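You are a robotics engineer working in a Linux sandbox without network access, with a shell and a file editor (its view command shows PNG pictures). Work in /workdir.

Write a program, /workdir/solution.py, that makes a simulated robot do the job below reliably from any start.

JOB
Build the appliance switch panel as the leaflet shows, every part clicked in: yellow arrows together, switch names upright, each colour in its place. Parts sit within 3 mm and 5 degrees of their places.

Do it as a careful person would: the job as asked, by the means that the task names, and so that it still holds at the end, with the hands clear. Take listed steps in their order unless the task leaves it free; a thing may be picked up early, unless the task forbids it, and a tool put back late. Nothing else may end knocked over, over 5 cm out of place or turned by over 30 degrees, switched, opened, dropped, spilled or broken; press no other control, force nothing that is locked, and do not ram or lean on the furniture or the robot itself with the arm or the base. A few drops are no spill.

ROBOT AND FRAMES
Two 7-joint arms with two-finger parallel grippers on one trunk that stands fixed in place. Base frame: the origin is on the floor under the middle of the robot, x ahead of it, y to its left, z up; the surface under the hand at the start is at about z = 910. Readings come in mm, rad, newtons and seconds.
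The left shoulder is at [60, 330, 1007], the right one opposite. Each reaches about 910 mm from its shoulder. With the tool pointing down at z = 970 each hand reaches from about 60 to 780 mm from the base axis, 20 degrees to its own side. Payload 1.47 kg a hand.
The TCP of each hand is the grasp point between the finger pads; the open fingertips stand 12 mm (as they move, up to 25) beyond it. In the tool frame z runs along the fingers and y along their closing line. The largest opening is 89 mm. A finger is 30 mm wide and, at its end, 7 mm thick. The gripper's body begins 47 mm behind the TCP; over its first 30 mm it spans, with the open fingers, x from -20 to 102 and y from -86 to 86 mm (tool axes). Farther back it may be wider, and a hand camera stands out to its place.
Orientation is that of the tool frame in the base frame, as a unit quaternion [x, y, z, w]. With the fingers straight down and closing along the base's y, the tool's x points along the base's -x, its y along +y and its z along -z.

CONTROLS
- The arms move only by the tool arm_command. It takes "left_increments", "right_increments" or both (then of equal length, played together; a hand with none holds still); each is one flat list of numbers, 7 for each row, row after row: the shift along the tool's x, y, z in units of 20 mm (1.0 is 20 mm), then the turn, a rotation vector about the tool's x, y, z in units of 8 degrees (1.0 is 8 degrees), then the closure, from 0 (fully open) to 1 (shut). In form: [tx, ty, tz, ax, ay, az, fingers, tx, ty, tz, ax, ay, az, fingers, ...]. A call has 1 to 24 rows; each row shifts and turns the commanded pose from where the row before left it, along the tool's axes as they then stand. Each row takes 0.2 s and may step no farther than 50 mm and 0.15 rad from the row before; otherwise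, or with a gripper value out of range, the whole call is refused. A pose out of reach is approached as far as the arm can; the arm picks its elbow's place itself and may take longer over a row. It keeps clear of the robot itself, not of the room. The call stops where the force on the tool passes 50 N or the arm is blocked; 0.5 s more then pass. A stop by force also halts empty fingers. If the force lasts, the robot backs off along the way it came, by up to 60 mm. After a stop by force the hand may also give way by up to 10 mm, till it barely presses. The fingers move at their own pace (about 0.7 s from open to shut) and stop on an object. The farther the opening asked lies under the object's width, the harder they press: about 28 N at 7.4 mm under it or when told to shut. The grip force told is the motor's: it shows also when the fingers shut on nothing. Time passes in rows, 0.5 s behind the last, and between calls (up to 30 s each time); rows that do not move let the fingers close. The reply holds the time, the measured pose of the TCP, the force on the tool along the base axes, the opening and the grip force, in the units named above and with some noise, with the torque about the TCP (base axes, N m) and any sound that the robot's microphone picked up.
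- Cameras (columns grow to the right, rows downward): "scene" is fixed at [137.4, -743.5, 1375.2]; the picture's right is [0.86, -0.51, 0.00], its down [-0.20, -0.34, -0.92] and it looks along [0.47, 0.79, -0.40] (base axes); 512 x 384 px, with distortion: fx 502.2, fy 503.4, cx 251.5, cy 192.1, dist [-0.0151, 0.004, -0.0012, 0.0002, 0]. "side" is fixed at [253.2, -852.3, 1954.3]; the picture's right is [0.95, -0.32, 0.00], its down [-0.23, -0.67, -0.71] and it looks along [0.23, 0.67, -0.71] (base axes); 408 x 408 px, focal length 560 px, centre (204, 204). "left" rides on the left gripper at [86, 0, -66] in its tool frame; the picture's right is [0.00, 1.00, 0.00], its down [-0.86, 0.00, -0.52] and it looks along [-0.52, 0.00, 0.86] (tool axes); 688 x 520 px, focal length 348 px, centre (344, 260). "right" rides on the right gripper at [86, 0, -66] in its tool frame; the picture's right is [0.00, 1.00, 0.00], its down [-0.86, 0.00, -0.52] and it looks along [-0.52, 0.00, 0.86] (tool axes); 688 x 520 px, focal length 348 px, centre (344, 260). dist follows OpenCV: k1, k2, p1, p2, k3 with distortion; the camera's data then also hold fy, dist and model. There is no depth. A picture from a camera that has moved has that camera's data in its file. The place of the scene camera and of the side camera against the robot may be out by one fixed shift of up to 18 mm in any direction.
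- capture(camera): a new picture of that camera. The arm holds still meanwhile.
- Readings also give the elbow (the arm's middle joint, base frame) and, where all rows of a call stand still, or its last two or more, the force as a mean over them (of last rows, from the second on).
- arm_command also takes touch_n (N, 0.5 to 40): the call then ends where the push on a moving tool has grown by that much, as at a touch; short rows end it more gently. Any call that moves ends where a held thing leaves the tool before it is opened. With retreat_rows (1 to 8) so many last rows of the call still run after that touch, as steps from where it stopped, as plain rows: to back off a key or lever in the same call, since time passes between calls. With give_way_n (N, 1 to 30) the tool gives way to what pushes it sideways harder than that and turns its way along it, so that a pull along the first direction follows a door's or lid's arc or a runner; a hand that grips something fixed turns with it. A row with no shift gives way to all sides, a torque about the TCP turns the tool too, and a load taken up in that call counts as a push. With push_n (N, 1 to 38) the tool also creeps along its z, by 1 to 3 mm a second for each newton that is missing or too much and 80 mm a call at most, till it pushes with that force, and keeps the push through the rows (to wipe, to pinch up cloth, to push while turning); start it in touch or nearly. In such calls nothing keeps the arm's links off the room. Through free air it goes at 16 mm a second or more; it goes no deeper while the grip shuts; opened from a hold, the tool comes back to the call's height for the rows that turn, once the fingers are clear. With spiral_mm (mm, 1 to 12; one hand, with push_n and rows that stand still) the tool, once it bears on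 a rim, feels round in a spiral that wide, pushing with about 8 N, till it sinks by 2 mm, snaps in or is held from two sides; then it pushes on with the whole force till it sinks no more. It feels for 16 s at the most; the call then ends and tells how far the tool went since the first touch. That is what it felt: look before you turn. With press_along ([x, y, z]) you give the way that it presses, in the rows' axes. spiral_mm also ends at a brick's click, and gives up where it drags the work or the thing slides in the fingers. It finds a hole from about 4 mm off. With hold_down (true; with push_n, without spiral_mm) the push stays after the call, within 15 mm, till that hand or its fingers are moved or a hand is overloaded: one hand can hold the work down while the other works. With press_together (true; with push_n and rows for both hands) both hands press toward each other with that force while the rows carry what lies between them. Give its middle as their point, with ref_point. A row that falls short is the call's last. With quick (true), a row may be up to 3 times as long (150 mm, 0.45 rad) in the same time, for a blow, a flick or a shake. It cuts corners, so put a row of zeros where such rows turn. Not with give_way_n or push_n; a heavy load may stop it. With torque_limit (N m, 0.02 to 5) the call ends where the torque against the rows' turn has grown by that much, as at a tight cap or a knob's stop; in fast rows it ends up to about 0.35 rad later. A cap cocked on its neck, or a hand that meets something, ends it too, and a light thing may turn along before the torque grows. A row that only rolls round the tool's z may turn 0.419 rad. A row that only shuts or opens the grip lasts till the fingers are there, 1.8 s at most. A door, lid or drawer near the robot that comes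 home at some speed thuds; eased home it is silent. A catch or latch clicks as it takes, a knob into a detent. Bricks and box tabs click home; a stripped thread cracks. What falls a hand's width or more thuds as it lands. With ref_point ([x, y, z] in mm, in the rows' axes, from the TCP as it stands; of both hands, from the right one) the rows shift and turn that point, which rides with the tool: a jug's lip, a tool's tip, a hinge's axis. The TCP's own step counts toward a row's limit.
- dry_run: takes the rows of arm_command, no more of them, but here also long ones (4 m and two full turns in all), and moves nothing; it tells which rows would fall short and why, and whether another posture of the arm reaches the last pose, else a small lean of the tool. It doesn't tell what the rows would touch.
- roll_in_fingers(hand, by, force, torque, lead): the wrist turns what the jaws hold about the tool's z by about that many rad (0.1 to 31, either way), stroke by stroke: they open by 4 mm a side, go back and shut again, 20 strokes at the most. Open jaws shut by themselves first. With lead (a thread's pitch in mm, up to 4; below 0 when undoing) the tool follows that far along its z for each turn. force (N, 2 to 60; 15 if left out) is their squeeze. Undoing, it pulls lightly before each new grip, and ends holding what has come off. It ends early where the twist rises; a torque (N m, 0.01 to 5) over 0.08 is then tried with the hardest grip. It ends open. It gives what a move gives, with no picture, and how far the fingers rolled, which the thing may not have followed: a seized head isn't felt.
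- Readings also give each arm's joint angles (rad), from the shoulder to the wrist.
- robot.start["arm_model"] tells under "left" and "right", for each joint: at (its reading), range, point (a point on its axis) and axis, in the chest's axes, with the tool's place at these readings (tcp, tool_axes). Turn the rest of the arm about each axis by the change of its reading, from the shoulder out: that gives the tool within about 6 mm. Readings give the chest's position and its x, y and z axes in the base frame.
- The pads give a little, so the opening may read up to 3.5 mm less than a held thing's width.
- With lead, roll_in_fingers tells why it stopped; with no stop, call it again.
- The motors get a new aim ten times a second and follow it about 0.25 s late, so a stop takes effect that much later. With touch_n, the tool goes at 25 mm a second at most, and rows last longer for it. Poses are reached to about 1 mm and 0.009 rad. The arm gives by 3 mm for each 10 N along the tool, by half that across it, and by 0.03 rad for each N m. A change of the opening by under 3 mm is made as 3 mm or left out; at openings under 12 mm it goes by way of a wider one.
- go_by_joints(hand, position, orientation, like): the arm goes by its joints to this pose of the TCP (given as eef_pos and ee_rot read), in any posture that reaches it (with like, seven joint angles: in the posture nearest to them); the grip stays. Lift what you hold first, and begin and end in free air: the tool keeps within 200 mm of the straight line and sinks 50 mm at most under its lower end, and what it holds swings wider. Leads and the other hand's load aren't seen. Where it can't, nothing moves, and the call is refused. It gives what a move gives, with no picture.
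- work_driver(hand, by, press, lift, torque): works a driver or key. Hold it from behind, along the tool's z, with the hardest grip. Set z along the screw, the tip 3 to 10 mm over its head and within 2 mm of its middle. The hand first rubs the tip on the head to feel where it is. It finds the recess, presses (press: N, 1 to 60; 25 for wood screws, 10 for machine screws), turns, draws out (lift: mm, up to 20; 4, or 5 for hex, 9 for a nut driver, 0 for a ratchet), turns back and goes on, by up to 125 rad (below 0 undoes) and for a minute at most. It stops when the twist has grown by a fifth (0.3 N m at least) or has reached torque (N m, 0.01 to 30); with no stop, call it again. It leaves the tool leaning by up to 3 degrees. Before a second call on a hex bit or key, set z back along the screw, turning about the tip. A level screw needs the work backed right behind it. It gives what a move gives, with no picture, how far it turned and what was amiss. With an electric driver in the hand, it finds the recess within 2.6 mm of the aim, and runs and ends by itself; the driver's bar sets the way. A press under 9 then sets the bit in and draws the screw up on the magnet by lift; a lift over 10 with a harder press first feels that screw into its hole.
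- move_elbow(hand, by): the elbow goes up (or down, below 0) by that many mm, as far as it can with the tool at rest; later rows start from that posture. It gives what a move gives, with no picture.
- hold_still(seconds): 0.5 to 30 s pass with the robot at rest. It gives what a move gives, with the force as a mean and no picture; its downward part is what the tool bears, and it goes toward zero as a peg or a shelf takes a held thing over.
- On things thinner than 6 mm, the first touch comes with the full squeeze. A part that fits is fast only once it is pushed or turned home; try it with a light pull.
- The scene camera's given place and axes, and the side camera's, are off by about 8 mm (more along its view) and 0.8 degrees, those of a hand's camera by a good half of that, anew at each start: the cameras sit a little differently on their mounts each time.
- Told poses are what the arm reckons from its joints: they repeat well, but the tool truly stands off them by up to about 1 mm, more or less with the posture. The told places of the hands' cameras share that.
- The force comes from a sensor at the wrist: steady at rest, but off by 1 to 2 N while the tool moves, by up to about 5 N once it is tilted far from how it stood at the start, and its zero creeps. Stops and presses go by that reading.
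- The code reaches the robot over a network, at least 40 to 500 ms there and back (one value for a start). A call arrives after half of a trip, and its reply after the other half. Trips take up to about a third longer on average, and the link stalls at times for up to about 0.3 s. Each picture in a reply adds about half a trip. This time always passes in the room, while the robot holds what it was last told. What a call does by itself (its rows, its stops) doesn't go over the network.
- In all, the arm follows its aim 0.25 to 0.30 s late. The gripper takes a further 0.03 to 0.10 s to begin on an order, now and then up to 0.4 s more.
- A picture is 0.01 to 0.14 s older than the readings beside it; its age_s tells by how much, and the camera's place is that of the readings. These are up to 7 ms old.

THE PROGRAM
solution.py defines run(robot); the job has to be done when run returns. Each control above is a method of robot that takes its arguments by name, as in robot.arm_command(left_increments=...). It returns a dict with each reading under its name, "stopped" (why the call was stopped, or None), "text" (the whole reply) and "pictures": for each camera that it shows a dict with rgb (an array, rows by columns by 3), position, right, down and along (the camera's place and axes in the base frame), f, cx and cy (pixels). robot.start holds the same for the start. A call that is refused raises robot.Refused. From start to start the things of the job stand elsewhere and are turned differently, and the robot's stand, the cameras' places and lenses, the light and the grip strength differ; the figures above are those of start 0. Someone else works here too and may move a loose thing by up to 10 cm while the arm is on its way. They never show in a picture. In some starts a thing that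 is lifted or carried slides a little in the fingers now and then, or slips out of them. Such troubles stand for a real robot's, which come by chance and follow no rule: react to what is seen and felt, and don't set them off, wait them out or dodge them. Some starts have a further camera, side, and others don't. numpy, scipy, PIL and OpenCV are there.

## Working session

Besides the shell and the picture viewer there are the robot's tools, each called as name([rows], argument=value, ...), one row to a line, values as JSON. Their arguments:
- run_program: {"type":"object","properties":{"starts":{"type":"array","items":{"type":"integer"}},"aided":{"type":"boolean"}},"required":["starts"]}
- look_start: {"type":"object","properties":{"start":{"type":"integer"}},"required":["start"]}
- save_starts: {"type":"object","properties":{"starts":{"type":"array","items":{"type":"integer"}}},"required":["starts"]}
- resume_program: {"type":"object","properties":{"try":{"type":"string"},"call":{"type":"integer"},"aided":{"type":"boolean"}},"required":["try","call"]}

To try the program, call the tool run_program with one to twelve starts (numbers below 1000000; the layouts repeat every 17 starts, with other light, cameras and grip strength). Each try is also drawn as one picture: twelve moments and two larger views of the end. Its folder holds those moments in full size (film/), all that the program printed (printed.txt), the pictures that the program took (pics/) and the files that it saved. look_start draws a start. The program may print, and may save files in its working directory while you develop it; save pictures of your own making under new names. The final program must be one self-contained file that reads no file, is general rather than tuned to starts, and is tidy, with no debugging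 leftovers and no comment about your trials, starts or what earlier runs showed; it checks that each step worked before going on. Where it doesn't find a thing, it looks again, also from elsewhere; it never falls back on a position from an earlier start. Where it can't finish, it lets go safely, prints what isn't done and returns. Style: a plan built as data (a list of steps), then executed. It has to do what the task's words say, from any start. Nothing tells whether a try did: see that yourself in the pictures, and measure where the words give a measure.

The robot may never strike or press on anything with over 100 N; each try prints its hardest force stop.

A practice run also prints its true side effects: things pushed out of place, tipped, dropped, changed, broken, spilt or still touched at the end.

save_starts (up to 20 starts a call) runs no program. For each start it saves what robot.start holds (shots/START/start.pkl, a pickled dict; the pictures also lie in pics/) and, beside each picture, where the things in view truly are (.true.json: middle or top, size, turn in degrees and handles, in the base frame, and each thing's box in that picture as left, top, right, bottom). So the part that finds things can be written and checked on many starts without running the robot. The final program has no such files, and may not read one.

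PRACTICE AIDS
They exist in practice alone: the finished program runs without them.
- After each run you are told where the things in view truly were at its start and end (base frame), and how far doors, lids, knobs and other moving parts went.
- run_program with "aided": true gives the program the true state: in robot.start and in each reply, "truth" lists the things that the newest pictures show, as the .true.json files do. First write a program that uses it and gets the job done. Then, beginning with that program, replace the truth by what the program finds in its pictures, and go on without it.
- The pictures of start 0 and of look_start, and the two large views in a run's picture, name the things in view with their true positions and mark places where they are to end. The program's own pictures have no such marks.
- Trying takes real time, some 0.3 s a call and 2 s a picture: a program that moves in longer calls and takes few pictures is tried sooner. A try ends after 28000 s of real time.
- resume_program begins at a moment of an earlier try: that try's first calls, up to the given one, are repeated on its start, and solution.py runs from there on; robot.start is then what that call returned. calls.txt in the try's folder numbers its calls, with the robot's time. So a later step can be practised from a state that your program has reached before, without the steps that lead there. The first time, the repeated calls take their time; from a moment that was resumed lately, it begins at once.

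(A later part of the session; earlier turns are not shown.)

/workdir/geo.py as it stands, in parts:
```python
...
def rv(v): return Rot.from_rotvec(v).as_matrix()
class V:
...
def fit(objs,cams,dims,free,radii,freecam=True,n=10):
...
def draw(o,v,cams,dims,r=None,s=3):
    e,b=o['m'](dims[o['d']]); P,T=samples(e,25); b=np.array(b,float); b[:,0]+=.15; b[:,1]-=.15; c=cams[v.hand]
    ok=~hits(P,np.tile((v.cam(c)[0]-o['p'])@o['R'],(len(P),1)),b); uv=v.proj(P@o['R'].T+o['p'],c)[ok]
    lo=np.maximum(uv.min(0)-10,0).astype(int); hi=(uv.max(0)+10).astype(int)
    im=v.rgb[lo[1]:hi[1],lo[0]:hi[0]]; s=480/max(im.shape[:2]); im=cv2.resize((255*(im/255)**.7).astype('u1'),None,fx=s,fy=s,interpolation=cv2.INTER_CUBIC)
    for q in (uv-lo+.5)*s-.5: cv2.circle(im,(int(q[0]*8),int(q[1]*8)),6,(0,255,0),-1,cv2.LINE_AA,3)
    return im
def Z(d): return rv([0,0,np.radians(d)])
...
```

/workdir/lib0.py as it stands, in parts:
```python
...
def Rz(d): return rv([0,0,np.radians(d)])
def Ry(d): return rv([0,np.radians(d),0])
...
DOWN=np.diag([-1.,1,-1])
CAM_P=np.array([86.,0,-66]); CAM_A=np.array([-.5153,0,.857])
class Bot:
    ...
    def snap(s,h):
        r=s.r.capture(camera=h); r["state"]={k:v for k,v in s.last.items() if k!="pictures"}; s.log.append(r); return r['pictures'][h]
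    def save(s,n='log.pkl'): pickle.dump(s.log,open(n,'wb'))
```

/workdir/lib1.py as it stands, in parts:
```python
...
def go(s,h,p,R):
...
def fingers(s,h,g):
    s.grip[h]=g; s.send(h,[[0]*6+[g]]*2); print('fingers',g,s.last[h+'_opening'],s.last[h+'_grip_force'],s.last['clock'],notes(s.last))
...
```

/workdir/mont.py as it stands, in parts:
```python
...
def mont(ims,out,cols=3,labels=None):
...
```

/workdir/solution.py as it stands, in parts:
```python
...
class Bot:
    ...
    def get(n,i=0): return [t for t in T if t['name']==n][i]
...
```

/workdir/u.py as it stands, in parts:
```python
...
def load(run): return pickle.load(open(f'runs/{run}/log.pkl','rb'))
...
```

View /workdir/v/a.png

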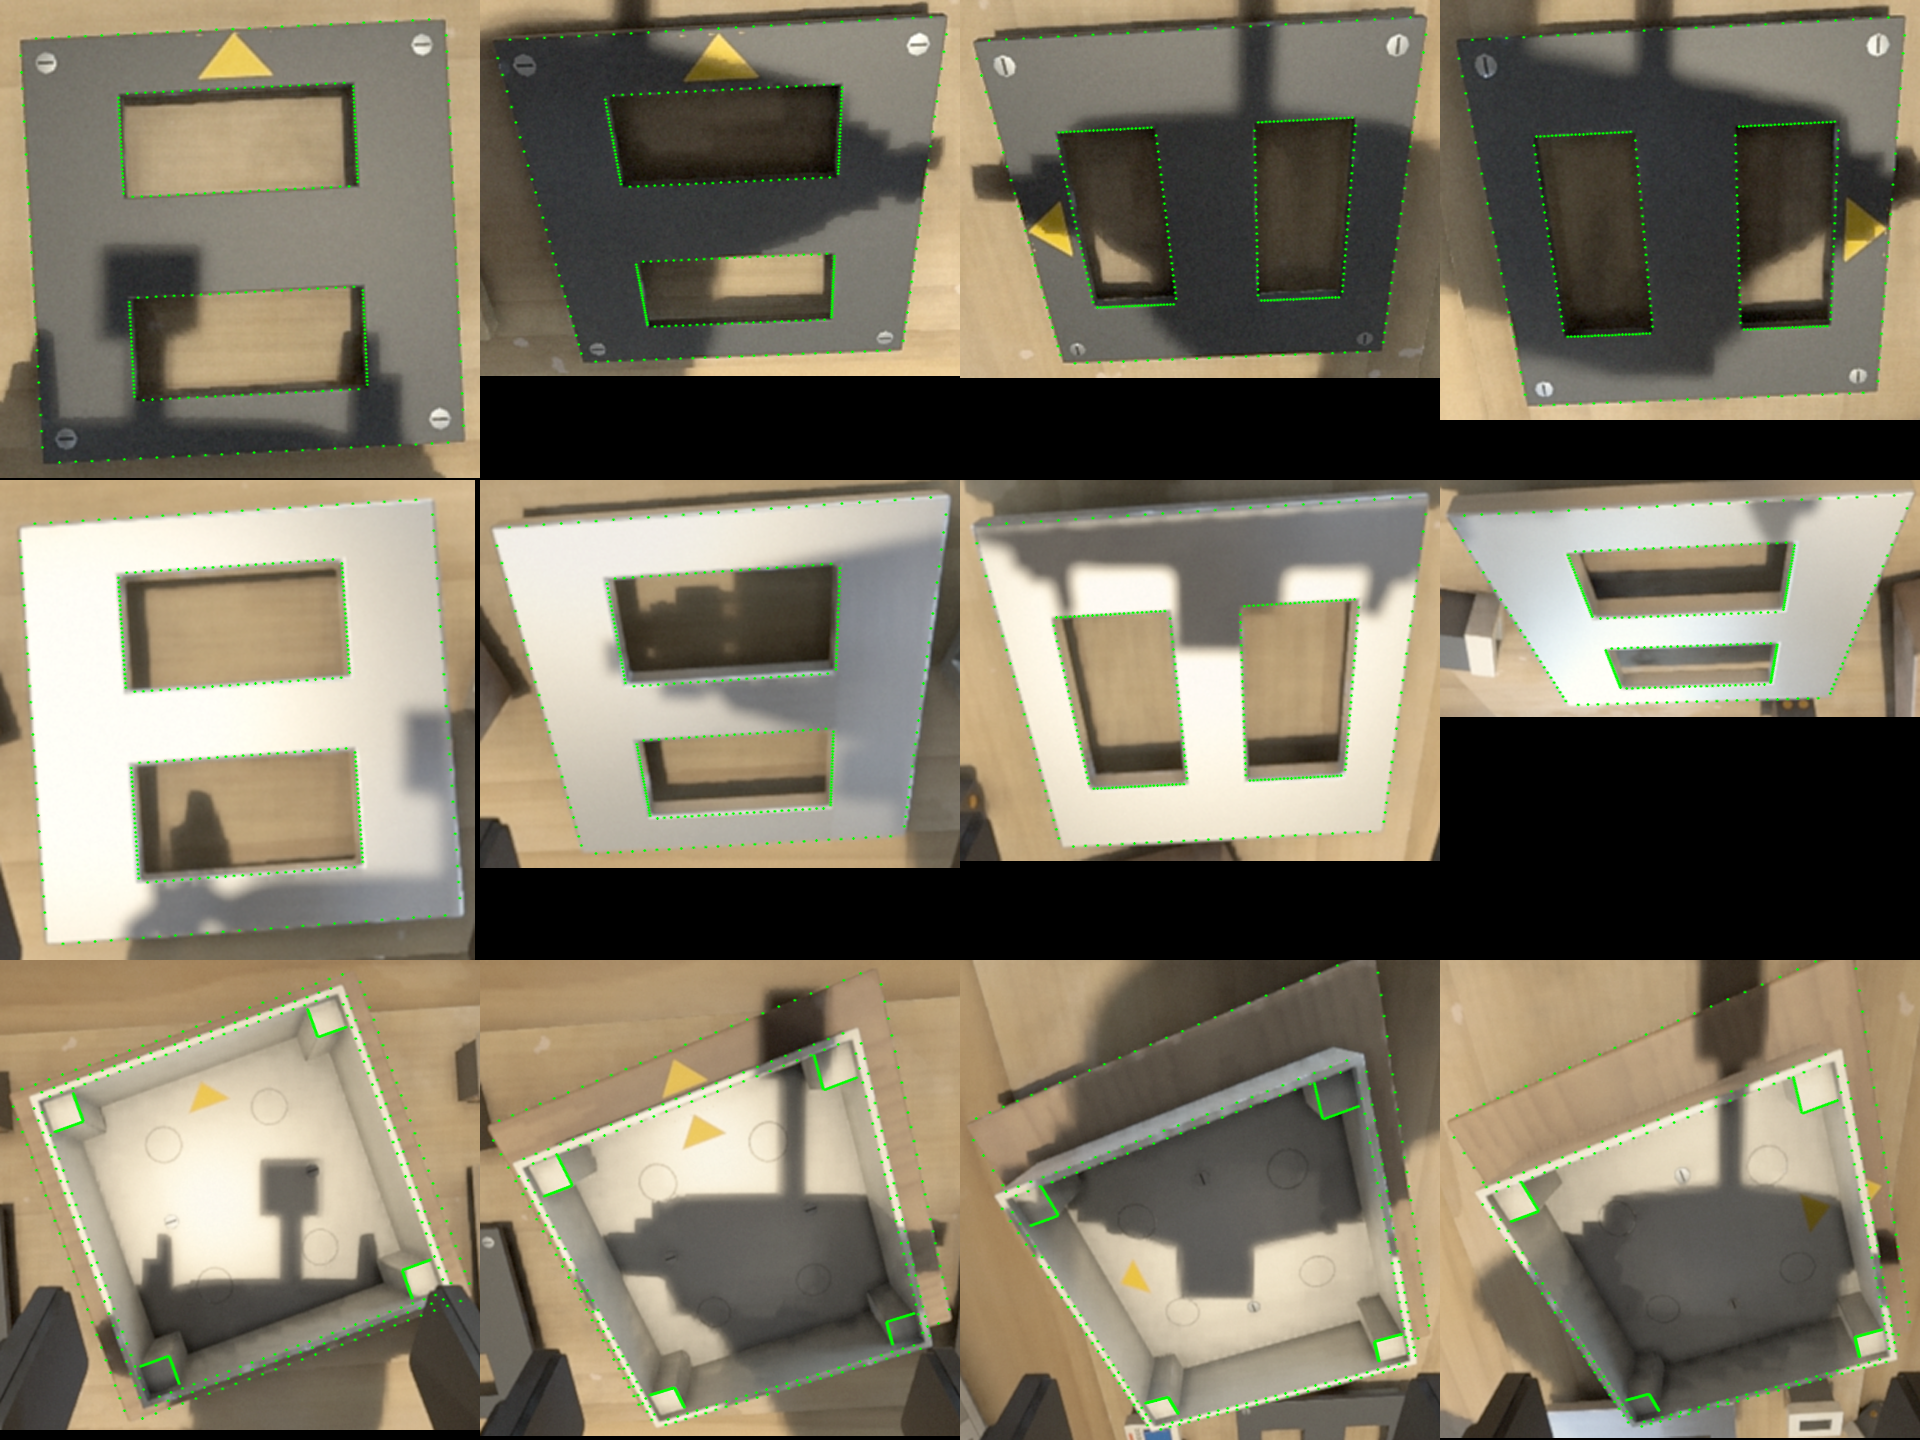

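```bash
cd /workdir; cat > geo2.py <<'E'
from geo import *
L=load('007_start8'); Vs=[V(l) for l in L]
cams={'left':np.array([2.5,-2.8,6,-3.9,1,-1.9]),'right':np.array([-2.8,-1,-5,0,3.4,.5])}
dims={'frame':dict(a=69,b=69,wx=38,wy=16.8,wc=33),'plate':dict(a=73,b=73,wx=39,wy=20.7,wc=33),'box':dict(a=73,b=73,ia=70,ib=70,X=100,Y=95,h=45,p=56,ph=5)}
objs=[dict(m=frame_m,d='frame',R=Z(-86.5),p=np.array([520,178,938.]),views=Vs[0:5]),
      dict(m=frame_m,d='plate',R=Z(-86),p=np.array([548,-246,943.]),views=Vs[27:31]),
      dict(m=box_m,d='box',R=Z(-70),p=np.array([598,-30,1004.]),views=Vs[22:27])]
fit(objs,cams,dims,[],[8,6,4])
free=[(a,b) for a in dims for b in dims[a] if (a,b) not in(('frame','a'),('frame','b'),('box','X'),('box','Y'))]
fit(objs,cams,dims,free,[4,3,3,2])
print(cams); 
for k in dims: print(k,{a:round(float(b),2) for a,b in dims[k].items()})
for o in objs: print(o['p'],Rot.from_matrix(o['R']).as_euler('xyz',degrees=True))
pickle.dump(cams,open('cams8.pkl','wb'))
dims={'sw':dict(x=12.4,y=19,h=10,bx=12,by=16.2,H=37,rx=8.5,r0=-14,r1=6,z0=1,z1=3.5),'fu':dict(x=12.4,y=19,h=10,bx=12,by=16.2,H=37,sx=5.5,sy=11.5),'ca':dict(x=7,y=13,h=11,bx=5,by=11,H=25)}
def lying(c,az,H,tilt=90,flip=0):
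    R=Z(az)@rv([0,np.radians(tilt),0])@Z(flip); return dict(R=R,p=np.array(c)+R[:,2]*H/2)
objs=[dict(m=mod_m,d='sw',R=Z(-86),p=np.array([654,126,956.]),views=[Vs[i] for i in(5,6,7,2)]),
 dict(m=mod_m,d='sw',R=Z(-86),p=np.array([650,186,956.]),views=[Vs[i] for i in(5,6,7,2)]),
 dict(m=mod_m,d='fu',R=Z(-86),p=np.array([674,-178,956.]),views=[Vs[i] for i in(31,32,33,27)]),
 dict(m=mod_m,d='fu',**lying([565,-355,931.3],74,37),views=Vs[34:39]),
 dict(m=mod_m,d='ca',**lying([590,391,917],-1,25,81),views=Vs[17:22]),
 dict(m=mod_m,d='ca',**lying([517,397,917],-80,25,81),views=Vs[12:17])]
fit(objs,cams,dims,[],[10,8,6,4],False,6)
free=[(a,b) for a in dims for b in dims[a]]
fit(objs,cams,dims,free,[5,4,3,3,2],False,6)
for k in dims: print(k,{a:round(float(b),2) for a,b in dims[k].items()})
for o in objs: print(o['p'],o['R'][:,2])
mont([draw(o,v,cams,dims) for o in objs[::2]+objs[3:4] for v in o['views'][:4]],'v/a.png',4)
E
python3 geo2.py
```

```text
8 med 0.4 2007
6 med 0.38 2001
4 med 0.36 1997
4 med 0.34 2011
3 med 0.3 2007
3 med 0.3 2007
2 med 0.29 1981
{'left': array([ 2.62, -2.73,  9.72, -3.85,  0.87, -1.74]), 'right': array([-3.29, -1.1 , -3.97,  0.07,  3.92, -0.25])}
frame {'a': 69.0, 'b': 69.0, 'wx': 38.13, 'wy': 16.76, 'wc': 33.17}
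plate {'a': 71.54, 'b': 72.29, 'wx': 38.77, 'wy': 20.6, 'wc': 32.84}
box {'a': 72.88, 'b': 72.85, 'ia': 70.07, 'ib': 69.87, 'X': 100.0, 'Y': 95.0, 'h': 45.71, 'p': 55.95, 'ph': 4.97}
[520.02 178.14 937.87] [  0.16   0.19 -86.87]
[ 548.22 -246.41  943.  ] [ -0.04   0.32 -86.07]
[ 597.9   -29.21 1003.36] [ -0.16  -0.23 -70.02]
10 med 0.89 2239
8 med 0.81 2246
6 med 0.76 2237
4 med 0.68 2199
5 med 0.61 2246
4 med 0.54 2240
3 med 0.48 2175
3 med 0.48 2169
2 med 0.43 2038
sw {'x': 12.16, 'y': 18.96, 'h': 10.36, 'bx': 12.37, 'by': 16.18, 'H': 37.39, 'rx': 8.16, 'r0': -14.22, 'r1': 5.72, 'z0': 1.26, 'z1': 3.99}
fu {'x': 12.18, 'y': 18.81, 'h': 10.51, 'bx': 12.17, 'by': 15.88, 'H': 35.74, 'sx': 5.55, 'sy': 11.43}
ca {'x': 6.49, 'y': 12.66, 'h': 10.88, 'bx': 5.26, 'by': 10.76, 'H': 24.47}
[653.65 125.71 954.82] [-0.   -0.01  1.  ]
[650.33 186.04 954.93] [-0.   -0.03  1.  ]
[ 673.84 -177.89  955.61] [-0.01 -0.01  1.  ]
[ 570.3  -337.23  931.26] [ 0.25  0.97 -0.01]
[602.26 390.94 918.4 ] [ 0.99 -0.03  0.13]
[518.96 385.66 918.53] [ 0.14 -0.97  0.17]
```

View /workdir/v/a.png

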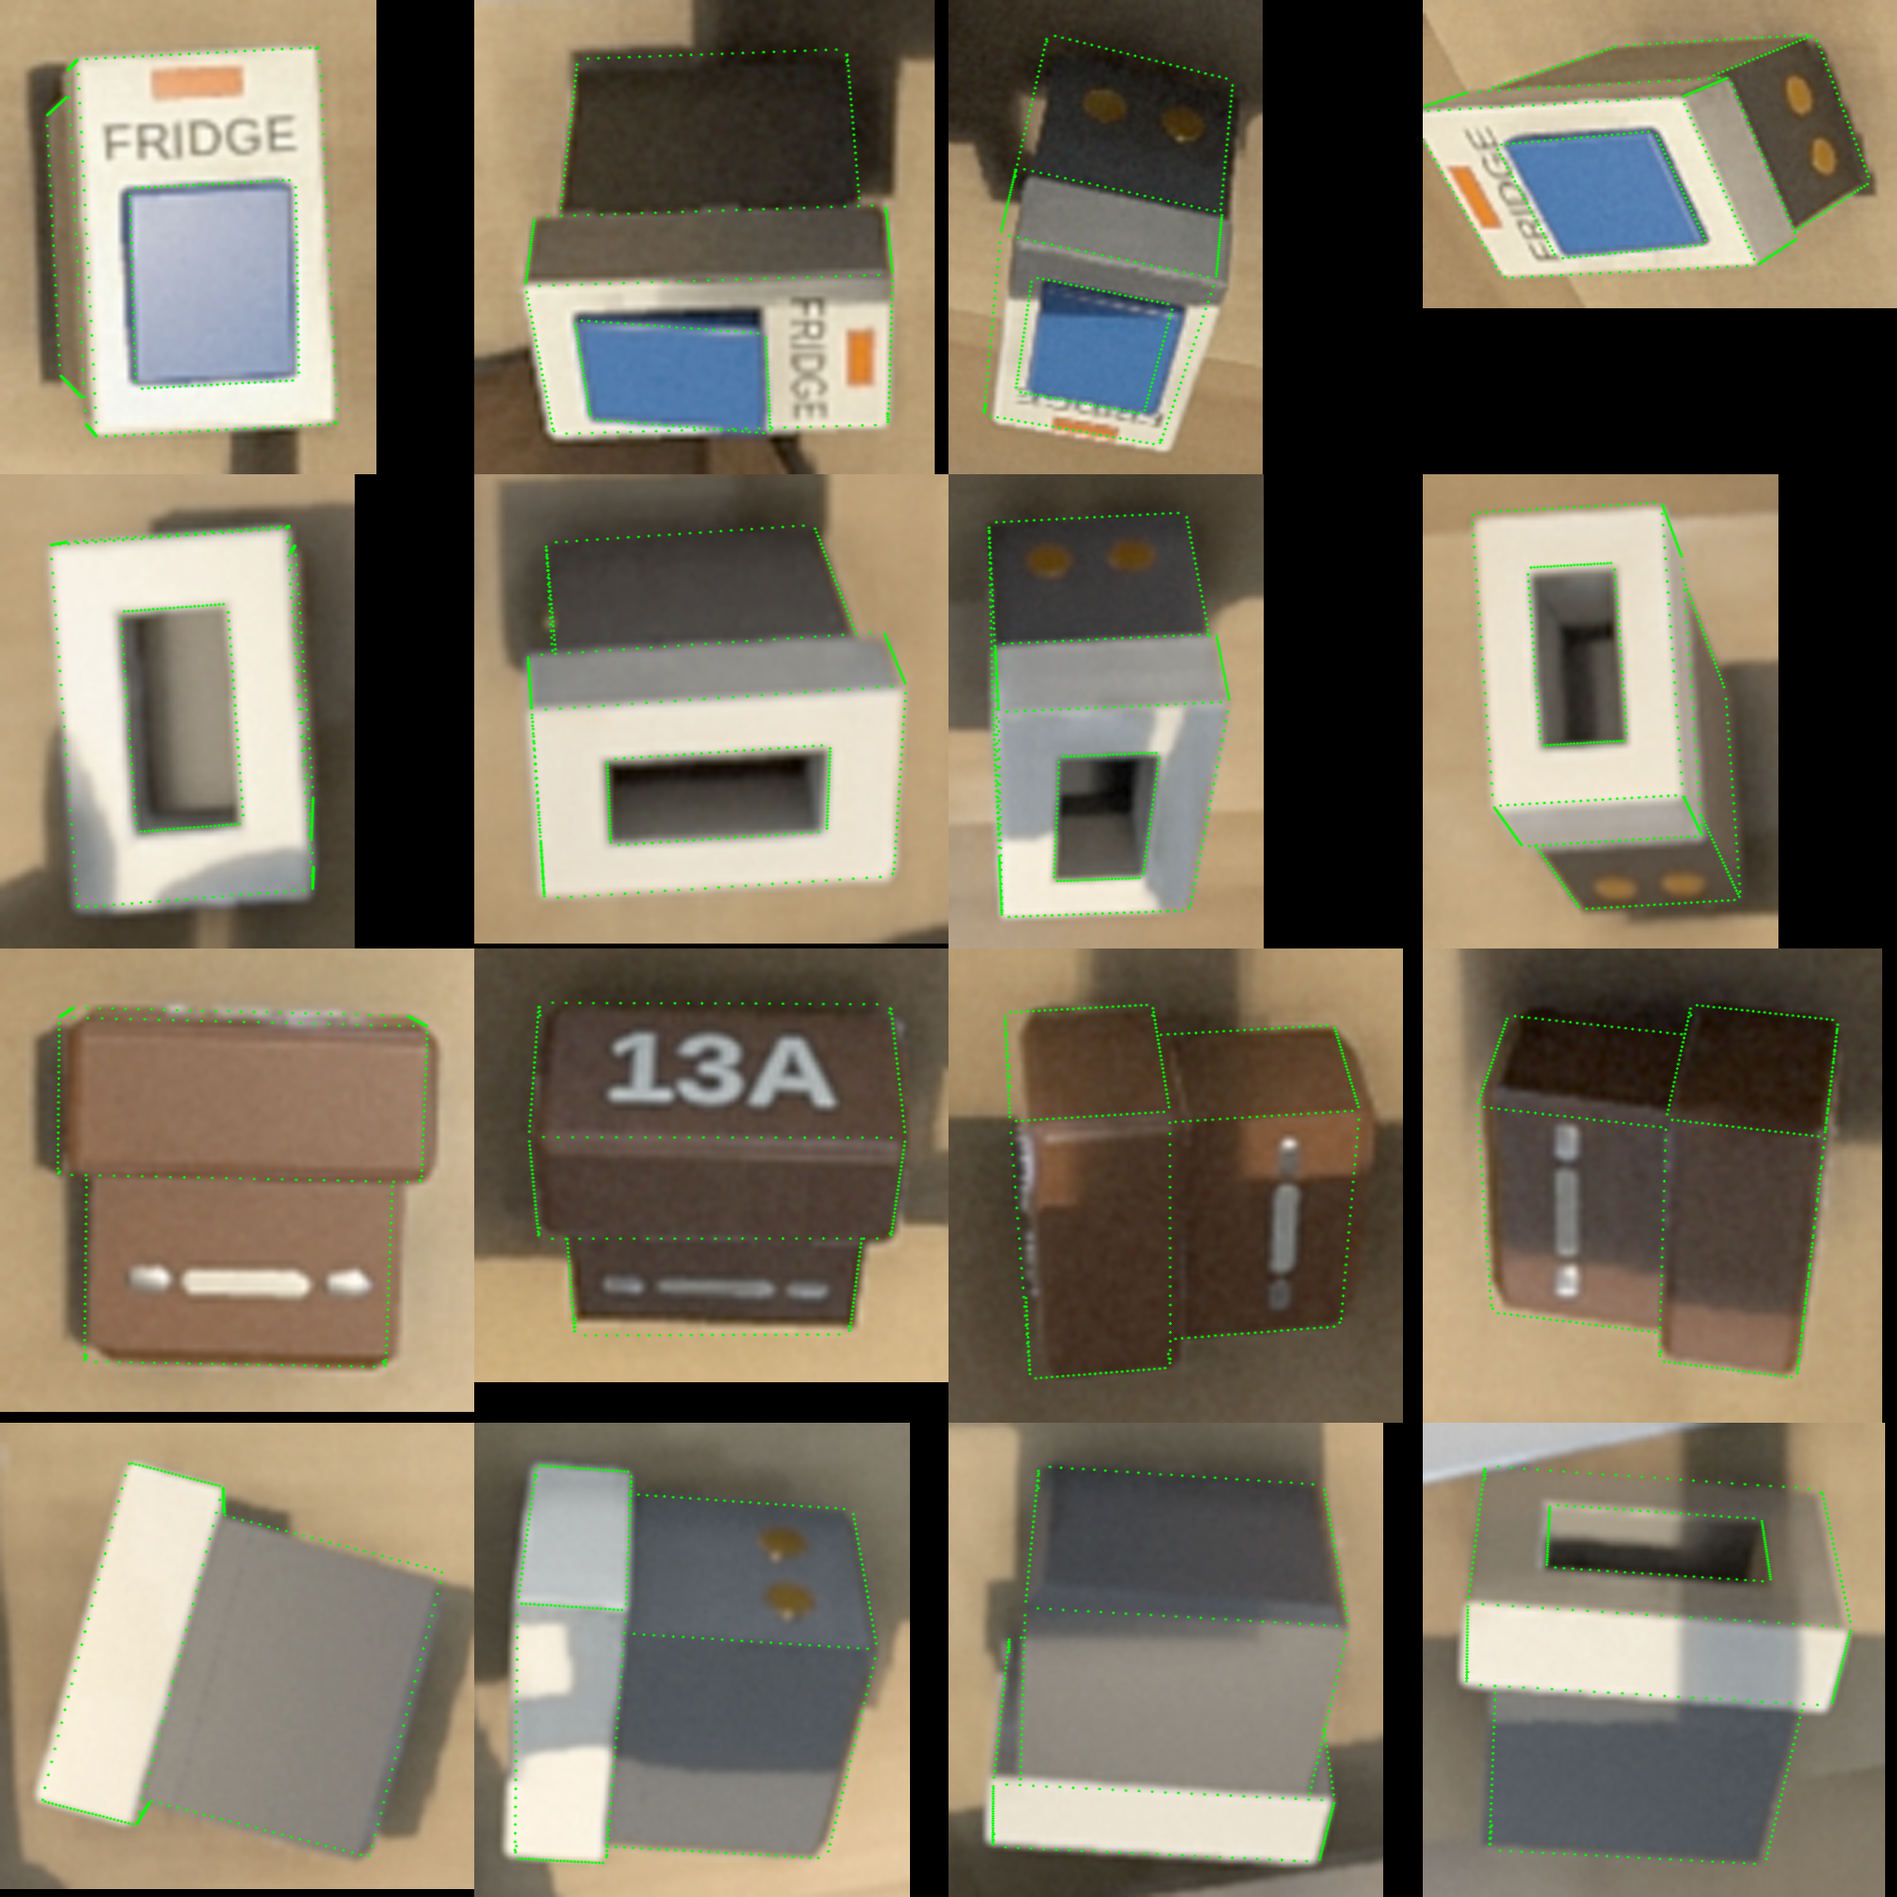

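```bash
cd /workdir; cat lib0.py kin_.py lib1.py > solution.py; cat >> solution.py <<'E'
import builtins
def run(robot):
    b=Bot(robot); 
    global print
    print=lambda *a,**k: builtins.print(*a,**k) if a[0] in('NO IK','REFUSED','STOP') else None
    for h in('left','right'):
        st={k:v for k,v in robot.start.items() if k!='pictures'}
        b.log.append(dict(pictures={h:robot.start['pictures'][h]},state=st,truth=robot.start.get('truth')))
    def cam(h,c,yaw,tilt):
        R=Rz(yaw)@Ry(tilt)@DOWN
        if b.go(h,np.array(c,float)-R@CAM_P,R): b.snap(h)
    def park(h):
        s=1 if h=='left' else -1
        b.go(h,[280,s*480,1230],Rz(s*150)@DOWN)
    park('right')
    for h,s,ys in(('left',1,(40,240,440)),('right',-1,(-20,-190,-360))):
        cam(h,[520,s*150,1220],s*10,-22)
        cam(h,[540,s*290,1170],s*270,8)
        cam(h,[540,s*100,1170],s*90,8)
        for y in ys: cam(h,[560,y,1190],180,31)
        for y in ys[::-1]: cam(h,[730,y,1190],180,31)
        b.fingers(h,.6); b.snap(h); b.fingers(h,0)
        park(h)
    for l in b.log:
        p=list(l['pictures'].values())[0]
    b.save()
E
```

```text
(no output)
```

run_program(starts=[17,18,19,20,21,22,23,24,25], aided=true)

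```text
start 17: the program ran to its end; ended at 70 s after 45 calls; force stops 0; side effects: none; picture: runs/008_start17/film.png
truly, at the start (base frame, mm): back box block middle [476.0, -39.0, 961.0], turned 165.0 degrees; grid frame middle [518.0, 183.0, 935.0], turned -91.0 degrees; red switch module middle [674.0, 275.0, 931.0], turned -4.0 degrees; blue switch module middle [704.0, 22.0, 927.0], turned -2.0 degrees; black switch module middle [681.0, 173.0, 931.0], turned -178.0 degrees; fuse module middle [695.0, -130.0, 929.0], turned -1.0 degrees; fuse module middle [696.0, -221.0, 929.0], turned -1.0 degrees; fuse module middle [757.0, -299.0, 922.0], turned 83.0 degrees; face plate middle [509.0, -242.0, 938.0], turned -91.0 degrees; brown fuse carrier middle [523.0, 347.0, 921.0], turned 53.0 degrees; black fuse carrier middle [735.0, 383.0, 917.0], turned 50.0 degrees; red fuse carrier middle [608.0, 400.0, 917.0], turned -79.0 degrees; switch parts board middle [554.0, -28.0, 921.0], turned -91.0 degrees
truly, at the end (base frame, mm): back box block middle [476.0, -39.0, 961.0], turned 165.0 degrees; grid frame middle [518.0, 183.0, 935.0], turned -91.0 degrees; red switch module middle [674.0, 275.0, 931.0], turned -4.0 degrees; blue switch module middle [704.0, 22.0, 927.0], turned -2.0 degrees; black switch module middle [681.0, 173.0, 931.0], turned -178.0 degrees; fuse module middle [695.0, -130.0, 929.0], turned -1.0 degrees; fuse module middle [696.0, -221.0, 929.0], turned -1.0 degrees; fuse module middle [757.0, -299.0, 922.0], turned 83.0 degrees; face plate middle [509.0, -242.0, 938.0], turned -91.0 degrees; brown fuse carrier middle [523.0, 347.0, 921.0], turned 53.0 degrees; black fuse carrier middle [735.0, 383.0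, 917.0], turned 50.0 degrees; red fuse carrier middle [608.0, 400.0, 917.0], turned -79.0 degrees

start 18: the program ran to its end; ended at 77 s after 45 calls; force stops 0; side effects: none; picture: runs/008_start18/film.png
truly, at the start (base frame, mm): back box block middle [601.0, -66.0, 961.0], turned -89.0 degrees; grid frame middle [572.0, 144.0, 935.0], turned -89.0 degrees; red switch module middle [751.0, 351.0, 922.0], turned 136.0 degrees; blue switch module middle [713.0, 113.0, 931.0], turned 95.0 degrees; black switch module middle [762.0, 36.0, 928.0], turned 1.0 degrees; fuse module middle [749.0, -199.0, 931.0], turned 17.0 degrees; fuse module middle [705.0, -258.0, 931.0], turned -101.0 degrees; fuse module middle [661.0, -415.0, 931.0], turned -20.0 degrees; face plate middle [581.0, -281.0, 938.0], turned -89.0 degrees; brown fuse carrier middle [619.0, 281.0, 931.0], turned 169.0 degrees; black fuse carrier middle [728.0, 232.0, 926.0], turned -32.0 degrees; red fuse carrier middle [611.0, 377.0, 917.0], turned 121.0 degrees
truly, at the end (base frame, mm): back box block middle [601.0, -66.0, 961.0], turned -89.0 degrees; grid frame middle [572.0, 144.0, 935.0], turned -89.0 degrees; red switch module middle [751.0, 351.0, 922.0], turned 136.0 degrees; blue switch module middle [713.0, 113.0, 931.0], turned 95.0 degrees; black switch module middle [762.0, 36.0, 928.0], turned 1.0 degrees; fuse module middle [749.0, -199.0, 931.0], turned 17.0 degrees; fuse module middle [705.0, -258.0, 931.0], turned -101.0 degrees; fuse module middle [661.0, -415.0, 931.0], turned -20.0 degrees; face plate middle [581.0, -281.0, 938.0], turned -89.0 degrees; brown fuse carrier middle [619.0, 281.0, 931.0], turned 169.0 degrees; black fuse carrier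 middle [728.0, 232.0, 926.0], turned -32.0 degrees; red fuse carrier middle [611.0, 377.0, 917.0], turned 121.0 degrees

start 19: the program ran to its end; ended at 70 s after 45 calls; force stops 0; side effects: none; picture: runs/008_start19/film.png
truly, at the start (base frame, mm): back box block middle [563.0, -89.0, 961.0], turned 174.0 degrees; grid frame middle [537.0, 141.0, 935.0], turned -88.0 degrees; red switch module middle [722.0, 179.0, 929.0], turned 2.0 degrees; blue switch module middle [721.0, -110.0, 931.0], turned 95.0 degrees; black switch module middle [676.0, 122.0, 931.0], turned 15.0 degrees; fuse module middle [682.0, -219.0, 937.0], turned -88.0 degrees; fuse module middle [666.0, -267.0, 931.0], turned 16.0 degrees; fuse module middle [741.0, -342.0, 929.0], turned 2.0 degrees; face plate middle [554.0, -284.0, 938.0], turned -88.0 degrees; brown fuse carrier middle [626.0, 334.0, 917.0], turned 71.0 degrees; black fuse carrier middle [655.0, 380.0, 917.0], turned 2.0 degrees; red fuse carrier middle [646.0, 244.0, 926.0], turned -57.0 degrees; switch parts board middle [585.0, -68.0, 921.0], turned -88.0 degrees
truly, at the end (base frame, mm): back box block middle [563.0, -89.0, 961.0], turned 174.0 degrees; grid frame middle [537.0, 141.0, 935.0], turned -88.0 degrees; red switch module middle [722.0, 179.0, 929.0], turned 2.0 degrees; blue switch module middle [721.0, -110.0, 931.0], turned 95.0 degrees; black switch module middle [676.0, 122.0, 931.0], turned 15.0 degrees; fuse module middle [682.0, -219.0, 937.0], turned -88.0 degrees; fuse module middle [666.0, -267.0, 931.0], turned 16.0 degrees; fuse module middle [741.0, -342.0, 929.0], turned 2.0 degrees; face plate middle [554.0, -284.0, 938.0], turned -88.0 degrees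; brown fuse carrier middle [626.0, 334.0, 917.0], turned 71.0 degrees; black fuse carrier middle [655.0, 380.0, 917.0], turned 2.0 degrees; red fuse carrier middle [646.0, 244.0, 926.0], turned -57.0 degrees

start 20: the program ran to its end; ended at 90 s after 45 calls; force stops 0; side effects: none; picture: runs/008_start20/film.png
truly, at the start (base frame, mm): back box block middle [456.0, 22.0, 960.0], turned -3.0 degrees; grid frame middle [521.0, 257.0, 935.0], turned -88.0 degrees; red switch module middle [652.0, 437.0, 922.0], turned 83.0 degrees; blue switch module middle [717.0, 84.0, 928.0], turned 3.0 degrees; black switch module middle [676.0, 215.0, 931.0], turned 50.0 degrees; fuse module middle [653.0, 38.0, 931.0], turned -14.0 degrees; fuse module middle [703.0, -157.0, 931.0], turned 120.0 degrees; fuse module middle [661.0, -321.0, 928.0], turned -88.0 degrees; face plate middle [537.0, -168.0, 938.0], turned -88.0 degrees; brown fuse carrier middle [507.0, 420.0, 921.0], turned 90.0 degrees; black fuse carrier middle [661.0, 362.0, 926.0], turned -144.0 degrees; red fuse carrier middle [600.0, 443.0, 917.0], turned -54.0 degrees
truly, at the end (base frame, mm): back box block middle [456.0, 22.0, 960.0], turned -3.0 degrees; grid frame middle [521.0, 257.0, 935.0], turned -88.0 degrees; red switch module middle [652.0, 437.0, 922.0], turned 83.0 degrees; blue switch module middle [717.0, 84.0, 928.0], turned 3.0 degrees; black switch module middle [676.0, 215.0, 931.0], turned 50.0 degrees; fuse module middle [653.0, 38.0, 931.0], turned -14.0 degrees; fuse module middle [703.0, -157.0, 931.0], turned 120.0 degrees; fuse module middle [661.0, -321.0, 928.0], turned -88.0 degrees; face plate middle [537.0, -168.0, 938.0], turned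 -88.0 degrees; brown fuse carrier middle [507.0, 420.0, 921.0], turned 90.0 degrees; black fuse carrier middle [661.0, 362.0, 926.0], turned -144.0 degrees; red fuse carrier middle [600.0, 443.0, 917.0], turned -54.0 degrees

start 21: the program ran to its end; ended at 73 s after 45 calls; force stops 0; side effects: none; picture: runs/008_start21/film.png
truly, at the start (base frame, mm): back box block middle [536.0, 87.0, 961.0], turned 1.0 degrees; grid frame middle [529.0, 310.0, 935.0], turned -93.0 degrees; red switch module middle [701.0, 349.0, 931.0], turned -4.0 degrees; blue switch module middle [655.0, 243.0, 939.0], turned -93.0 degrees; black switch module middle [686.0, 290.0, 931.0], turned 48.0 degrees; fuse module middle [681.0, -13.0, 931.0], turned -22.0 degrees; fuse module middle [686.0, 178.0, 931.0], turned 134.0 degrees; fuse module middle [659.0, -169.0, 931.0], turned 172.0 degrees; face plate middle [505.0, -114.0, 938.0], turned -93.0 degrees; brown fuse carrier middle [584.0, 472.0, 917.0], turned -29.0 degrees; black fuse carrier middle [691.0, 499.0, 917.0], turned -172.0 degrees; red fuse carrier middle [575.0, 524.0, 917.0], turned 63.0 degrees; switch parts board middle [557.0, 99.0, 921.0], turned -93.0 degrees
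truly, at the end (base frame, mm): back box block middle [536.0, 87.0, 961.0], turned 1.0 degrees; grid frame middle [529.0, 310.0, 935.0], turned -93.0 degrees; red switch module middle [701.0, 349.0, 931.0], turned -4.0 degrees; blue switch module middle [655.0, 243.0, 939.0], turned -93.0 degrees; black switch module middle [686.0, 290.0, 931.0], turned 48.0 degrees; fuse module middle [681.0, -13.0, 931.0], turned -22.0 degrees; fuse module middle [686.0, 178.0, 931.0], turned 134.0 degrees; fuse module middle [659.0, -169.0, 931.0], turned 172.0 degrees; face plate middle [505.0, -114.0, 938.0], turned -93.0 degrees; brown fuse carrier middle [584.0, 472.0, 917.0], turned -29.0 degrees; black fuse carrier middle [691.0, 499.0, 917.0], turned -172.0 degrees; red fuse carrier middle [575.0, 524.0, 917.0], turned 63.0 degrees

start 22: the program ran to its end; ended at 69 s after 45 calls; force stops 0; side effects: none; picture: runs/008_start22/film.png
truly, at the start (base frame, mm): back box block middle [473.0, -68.0, 961.0], turned 92.0 degrees; grid frame middle [556.0, 160.0, 935.0], turned -90.0 degrees; red switch module middle [618.0, 356.0, 922.0], turned 167.0 degrees; blue switch module middle [665.0, 53.0, 931.0], turned -97.0 degrees; black switch module middle [738.0, -141.0, 930.0], turned 1.0 degrees; fuse module middle [711.0, -70.0, 931.0], turned 180.0 degrees; fuse module middle [698.0, -256.0, 931.0], turned 127.0 degrees; fuse module middle [748.0, -402.0, 927.0], turned -4.0 degrees; face plate middle [556.0, -265.0, 938.0], turned -90.0 degrees; brown fuse carrier middle [516.0, 362.0, 917.0], turned 144.0 degrees; black fuse carrier middle [661.0, 324.0, 917.0], turned -165.0 degrees; red fuse carrier middle [745.0, 289.0, 921.0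], turned -9.0 degrees; switch parts board middle [596.0, -50.0, 921.0], turned -90.0 degrees
truly, at the end (base frame, mm): back box block middle [473.0, -68.0, 961.0], turned 92.0 degrees; grid frame middle [556.0, 160.0, 935.0], turned -90.0 degrees; red switch module middle [618.0, 356.0, 922.0], turned 167.0 degrees; blue switch module middle [665.0, 53.0, 931.0], turned -97.0 degrees; black switch module middle [738.0, -141.0, 930.0], turned 1.0 degrees; fuse module middle [711.0, -70.0, 931.0], turned 180.0 degrees; fuse module middle [698.0, -256.0, 931.0], turned 127.0 degrees; fuse module middle [748.0, -402.0, 927.0], turned -4.0 degrees; face plate middle [556.0, -265.0, 938.0], turned -90.0 degrees; brown fuse carrier middle [516.0, 362.0, 917.0], turned 144.0 degrees; black fuse carrier middle [661.0, 324.0, 917.0], turned -165.0 degrees; red fuse carrier middle [745.0, 289.0, 921.0], turned -9.0 degrees

start 23: the program ran to its end; ended at 69 s after 45 calls; force stops 0; side effects: none; picture: runs/008_start23/film.png
truly, at the start (base frame, mm): back box block middle [536.0, 68.0, 961.0], turned -175.0 degrees; grid frame middle [556.0, 260.0, 935.0], turned -90.0 degrees; red switch module middle [718.0, 301.0, 931.0], turned -26.0 degrees; blue switch module middle [729.0, -52.0, 931.0], turned 67.0 degrees; black switch module middle [746.0, 210.0, 928.0], turned 0.0 degrees; fuse module middle [662.0, -91.0, 931.0], turned -162.0 degrees; fuse module middle [661.0, -151.0, 931.0], turned 171.0 degrees; fuse module middle [710.0, -196.0, 931.0], turned 136.0 degrees; face plate middle [556.0, -165.0, 938.0], turned -90.0 degrees; brown fuse carrier middle [678.0, 366.0, 926.0], turned -161.0 degrees; black fuse carrier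 middle [500.0, 436.0, 917.0], turned 168.0 degrees; red fuse carrier middle [600.0, 428.0, 917.0], turned -154.0 degrees; switch parts board middle [596.0, 50.0, 921.0], turned -90.0 degrees
truly, at the end (base frame, mm): back box block middle [536.0, 68.0, 961.0], turned -175.0 degrees; grid frame middle [556.0, 260.0, 935.0], turned -90.0 degrees; red switch module middle [718.0, 301.0, 931.0], turned -26.0 degrees; blue switch module middle [729.0, -52.0, 931.0], turned 67.0 degrees; black switch module middle [746.0, 210.0, 928.0], turned 0.0 degrees; fuse module middle [662.0, -91.0, 931.0], turned -162.0 degrees; fuse module middle [661.0, -151.0, 931.0], turned 171.0 degrees; fuse module middle [710.0, -196.0, 931.0], turned 136.0 degrees; face plate middle [556.0, -165.0, 938.0], turned -90.0 degrees; brown fuse carrier middle [678.0, 366.0, 926.0], turned -161.0 degrees; black fuse carrier middle [500.0, 436.0, 917.0], turned 168.0 degrees; red fuse carrier middle [600.0, 428.0, 917.0], turned -154.0 degrees

start 24: the program ran to its end; ended at 67 s after 45 calls; force stops 0; side effects: none; picture: runs/008_start24/film.png
truly, at the start (base frame, mm): back box block middle [590.0, -19.0, 961.0], turned 166.0 degrees; grid frame middle [543.0, 205.0, 935.0], turned -91.0 degrees; red switch module middle [545.0, 396.0, 922.0], turned 143.0 degrees; blue switch module middle [735.0, 162.0, 927.0], turned -1.0 degrees; black switch module middle [673.0, 202.0, 939.0], turned -91.0 degrees; fuse module middle [664.0, -163.0, 937.0], turned -91.0 degrees; fuse module middle [720.0, -221.0, 928.0], turned -1.0 degrees; fuse module middle [548.0, -328.0, 931.0], turned -177.0 degrees; face plate middle [532.0, -220.0, 938.0], turned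 -91.0 degrees; brown fuse carrier middle [698.0, 320.0, 926.0], turned 96.0 degrees; black fuse carrier middle [672.0, 398.0, 917.0], turned -87.0 degrees; red fuse carrier middle [576.0, 301.0, 926.0], turned 8.0 degrees; switch parts board middle [578.0, -6.0, 921.0], turned -91.0 degrees
truly, at the end (base frame, mm): back box block middle [590.0, -19.0, 961.0], turned 166.0 degrees; grid frame middle [543.0, 205.0, 935.0], turned -91.0 degrees; red switch module middle [545.0, 396.0, 922.0], turned 143.0 degrees; blue switch module middle [735.0, 162.0, 927.0], turned -1.0 degrees; black switch module middle [673.0, 202.0, 939.0], turned -91.0 degrees; fuse module middle [664.0, -163.0, 937.0], turned -91.0 degrees; fuse module middle [720.0, -221.0, 928.0], turned -1.0 degrees; fuse module middle [548.0, -328.0, 931.0], turned -177.0 degrees; face plate middle [532.0, -220.0, 938.0], turned -91.0 degrees; brown fuse carrier middle [698.0, 320.0, 926.0], turned 96.0 degrees; black fuse carrier middle [672.0, 398.0, 917.0], turned -87.0 degrees; red fuse carrier middle [576.0, 301.0, 926.0], turned 8.0 degrees

start 25: the program ran to its end; ended at 73 s after 45 calls; force stops 0; side effects: none; picture: runs/008_start25/film.png
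truly, at the start (base frame, mm): back box block middle [598.0, -30.0, 961.0], turned -70.0 degrees; grid frame middle [520.0, 178.0, 935.0], turned -86.0 degrees; red switch module middle [688.0, 391.0, 922.0], turned -120.0 degrees; blue switch module middle [654.0, 126.0, 939.0], turned -86.0 degrees; black switch module middle [650.0, 186.0, 939.0], turned -86.0 degrees; fuse module middle [674.0, -178.0, 937.0], turned -86.0 degrees; fuse module middle [737.0, -220.0, 928.0], turned 4.0 degrees; fuse module middle [565.0, -355.0, 931.0], turned -106.0 degrees; face plate middle [548.0, -246.0, 938.0], turned -86.0 degrees; brown fuse carrier middle [590.0, 391.0, 917.0], turned 179.0 degrees; black fuse carrier middle [517.0, 397.0, 917.0], turned 100.0 degrees; red fuse carrier middle [520.0, 428.0, 917.0], turned -134.0 degrees; switch parts board middle [574.0, -29.0, 921.0], turned -86.0 degrees
truly, at the end (base frame, mm): back box block middle [598.0, -30.0, 961.0], turned -70.0 degrees; grid frame middle [520.0, 178.0, 935.0], turned -86.0 degrees; red switch module middle [688.0, 391.0, 922.0], turned -120.0 degrees; blue switch module middle [654.0, 126.0, 939.0], turned -86.0 degrees; black switch module middle [650.0, 186.0, 939.0], turned -86.0 degrees; fuse module middle [674.0, -178.0, 937.0], turned -86.0 degrees; fuse module middle [737.0, -220.0, 928.0], turned 4.0 degrees; fuse module middle [565.0, -355.0, 931.0], turned -106.0 degrees; face plate middle [548.0, -246.0, 938.0], turned -86.0 degrees; brown fuse carrier middle [590.0, 391.0, 917.0], turned 179.0 degrees; black fuse carrier middle [517.0, 397.0, 917.0], turned 100.0 degrees; red fuse carrier middle [520.0, 428.0, 917.0], turned -134.0 degrees
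```

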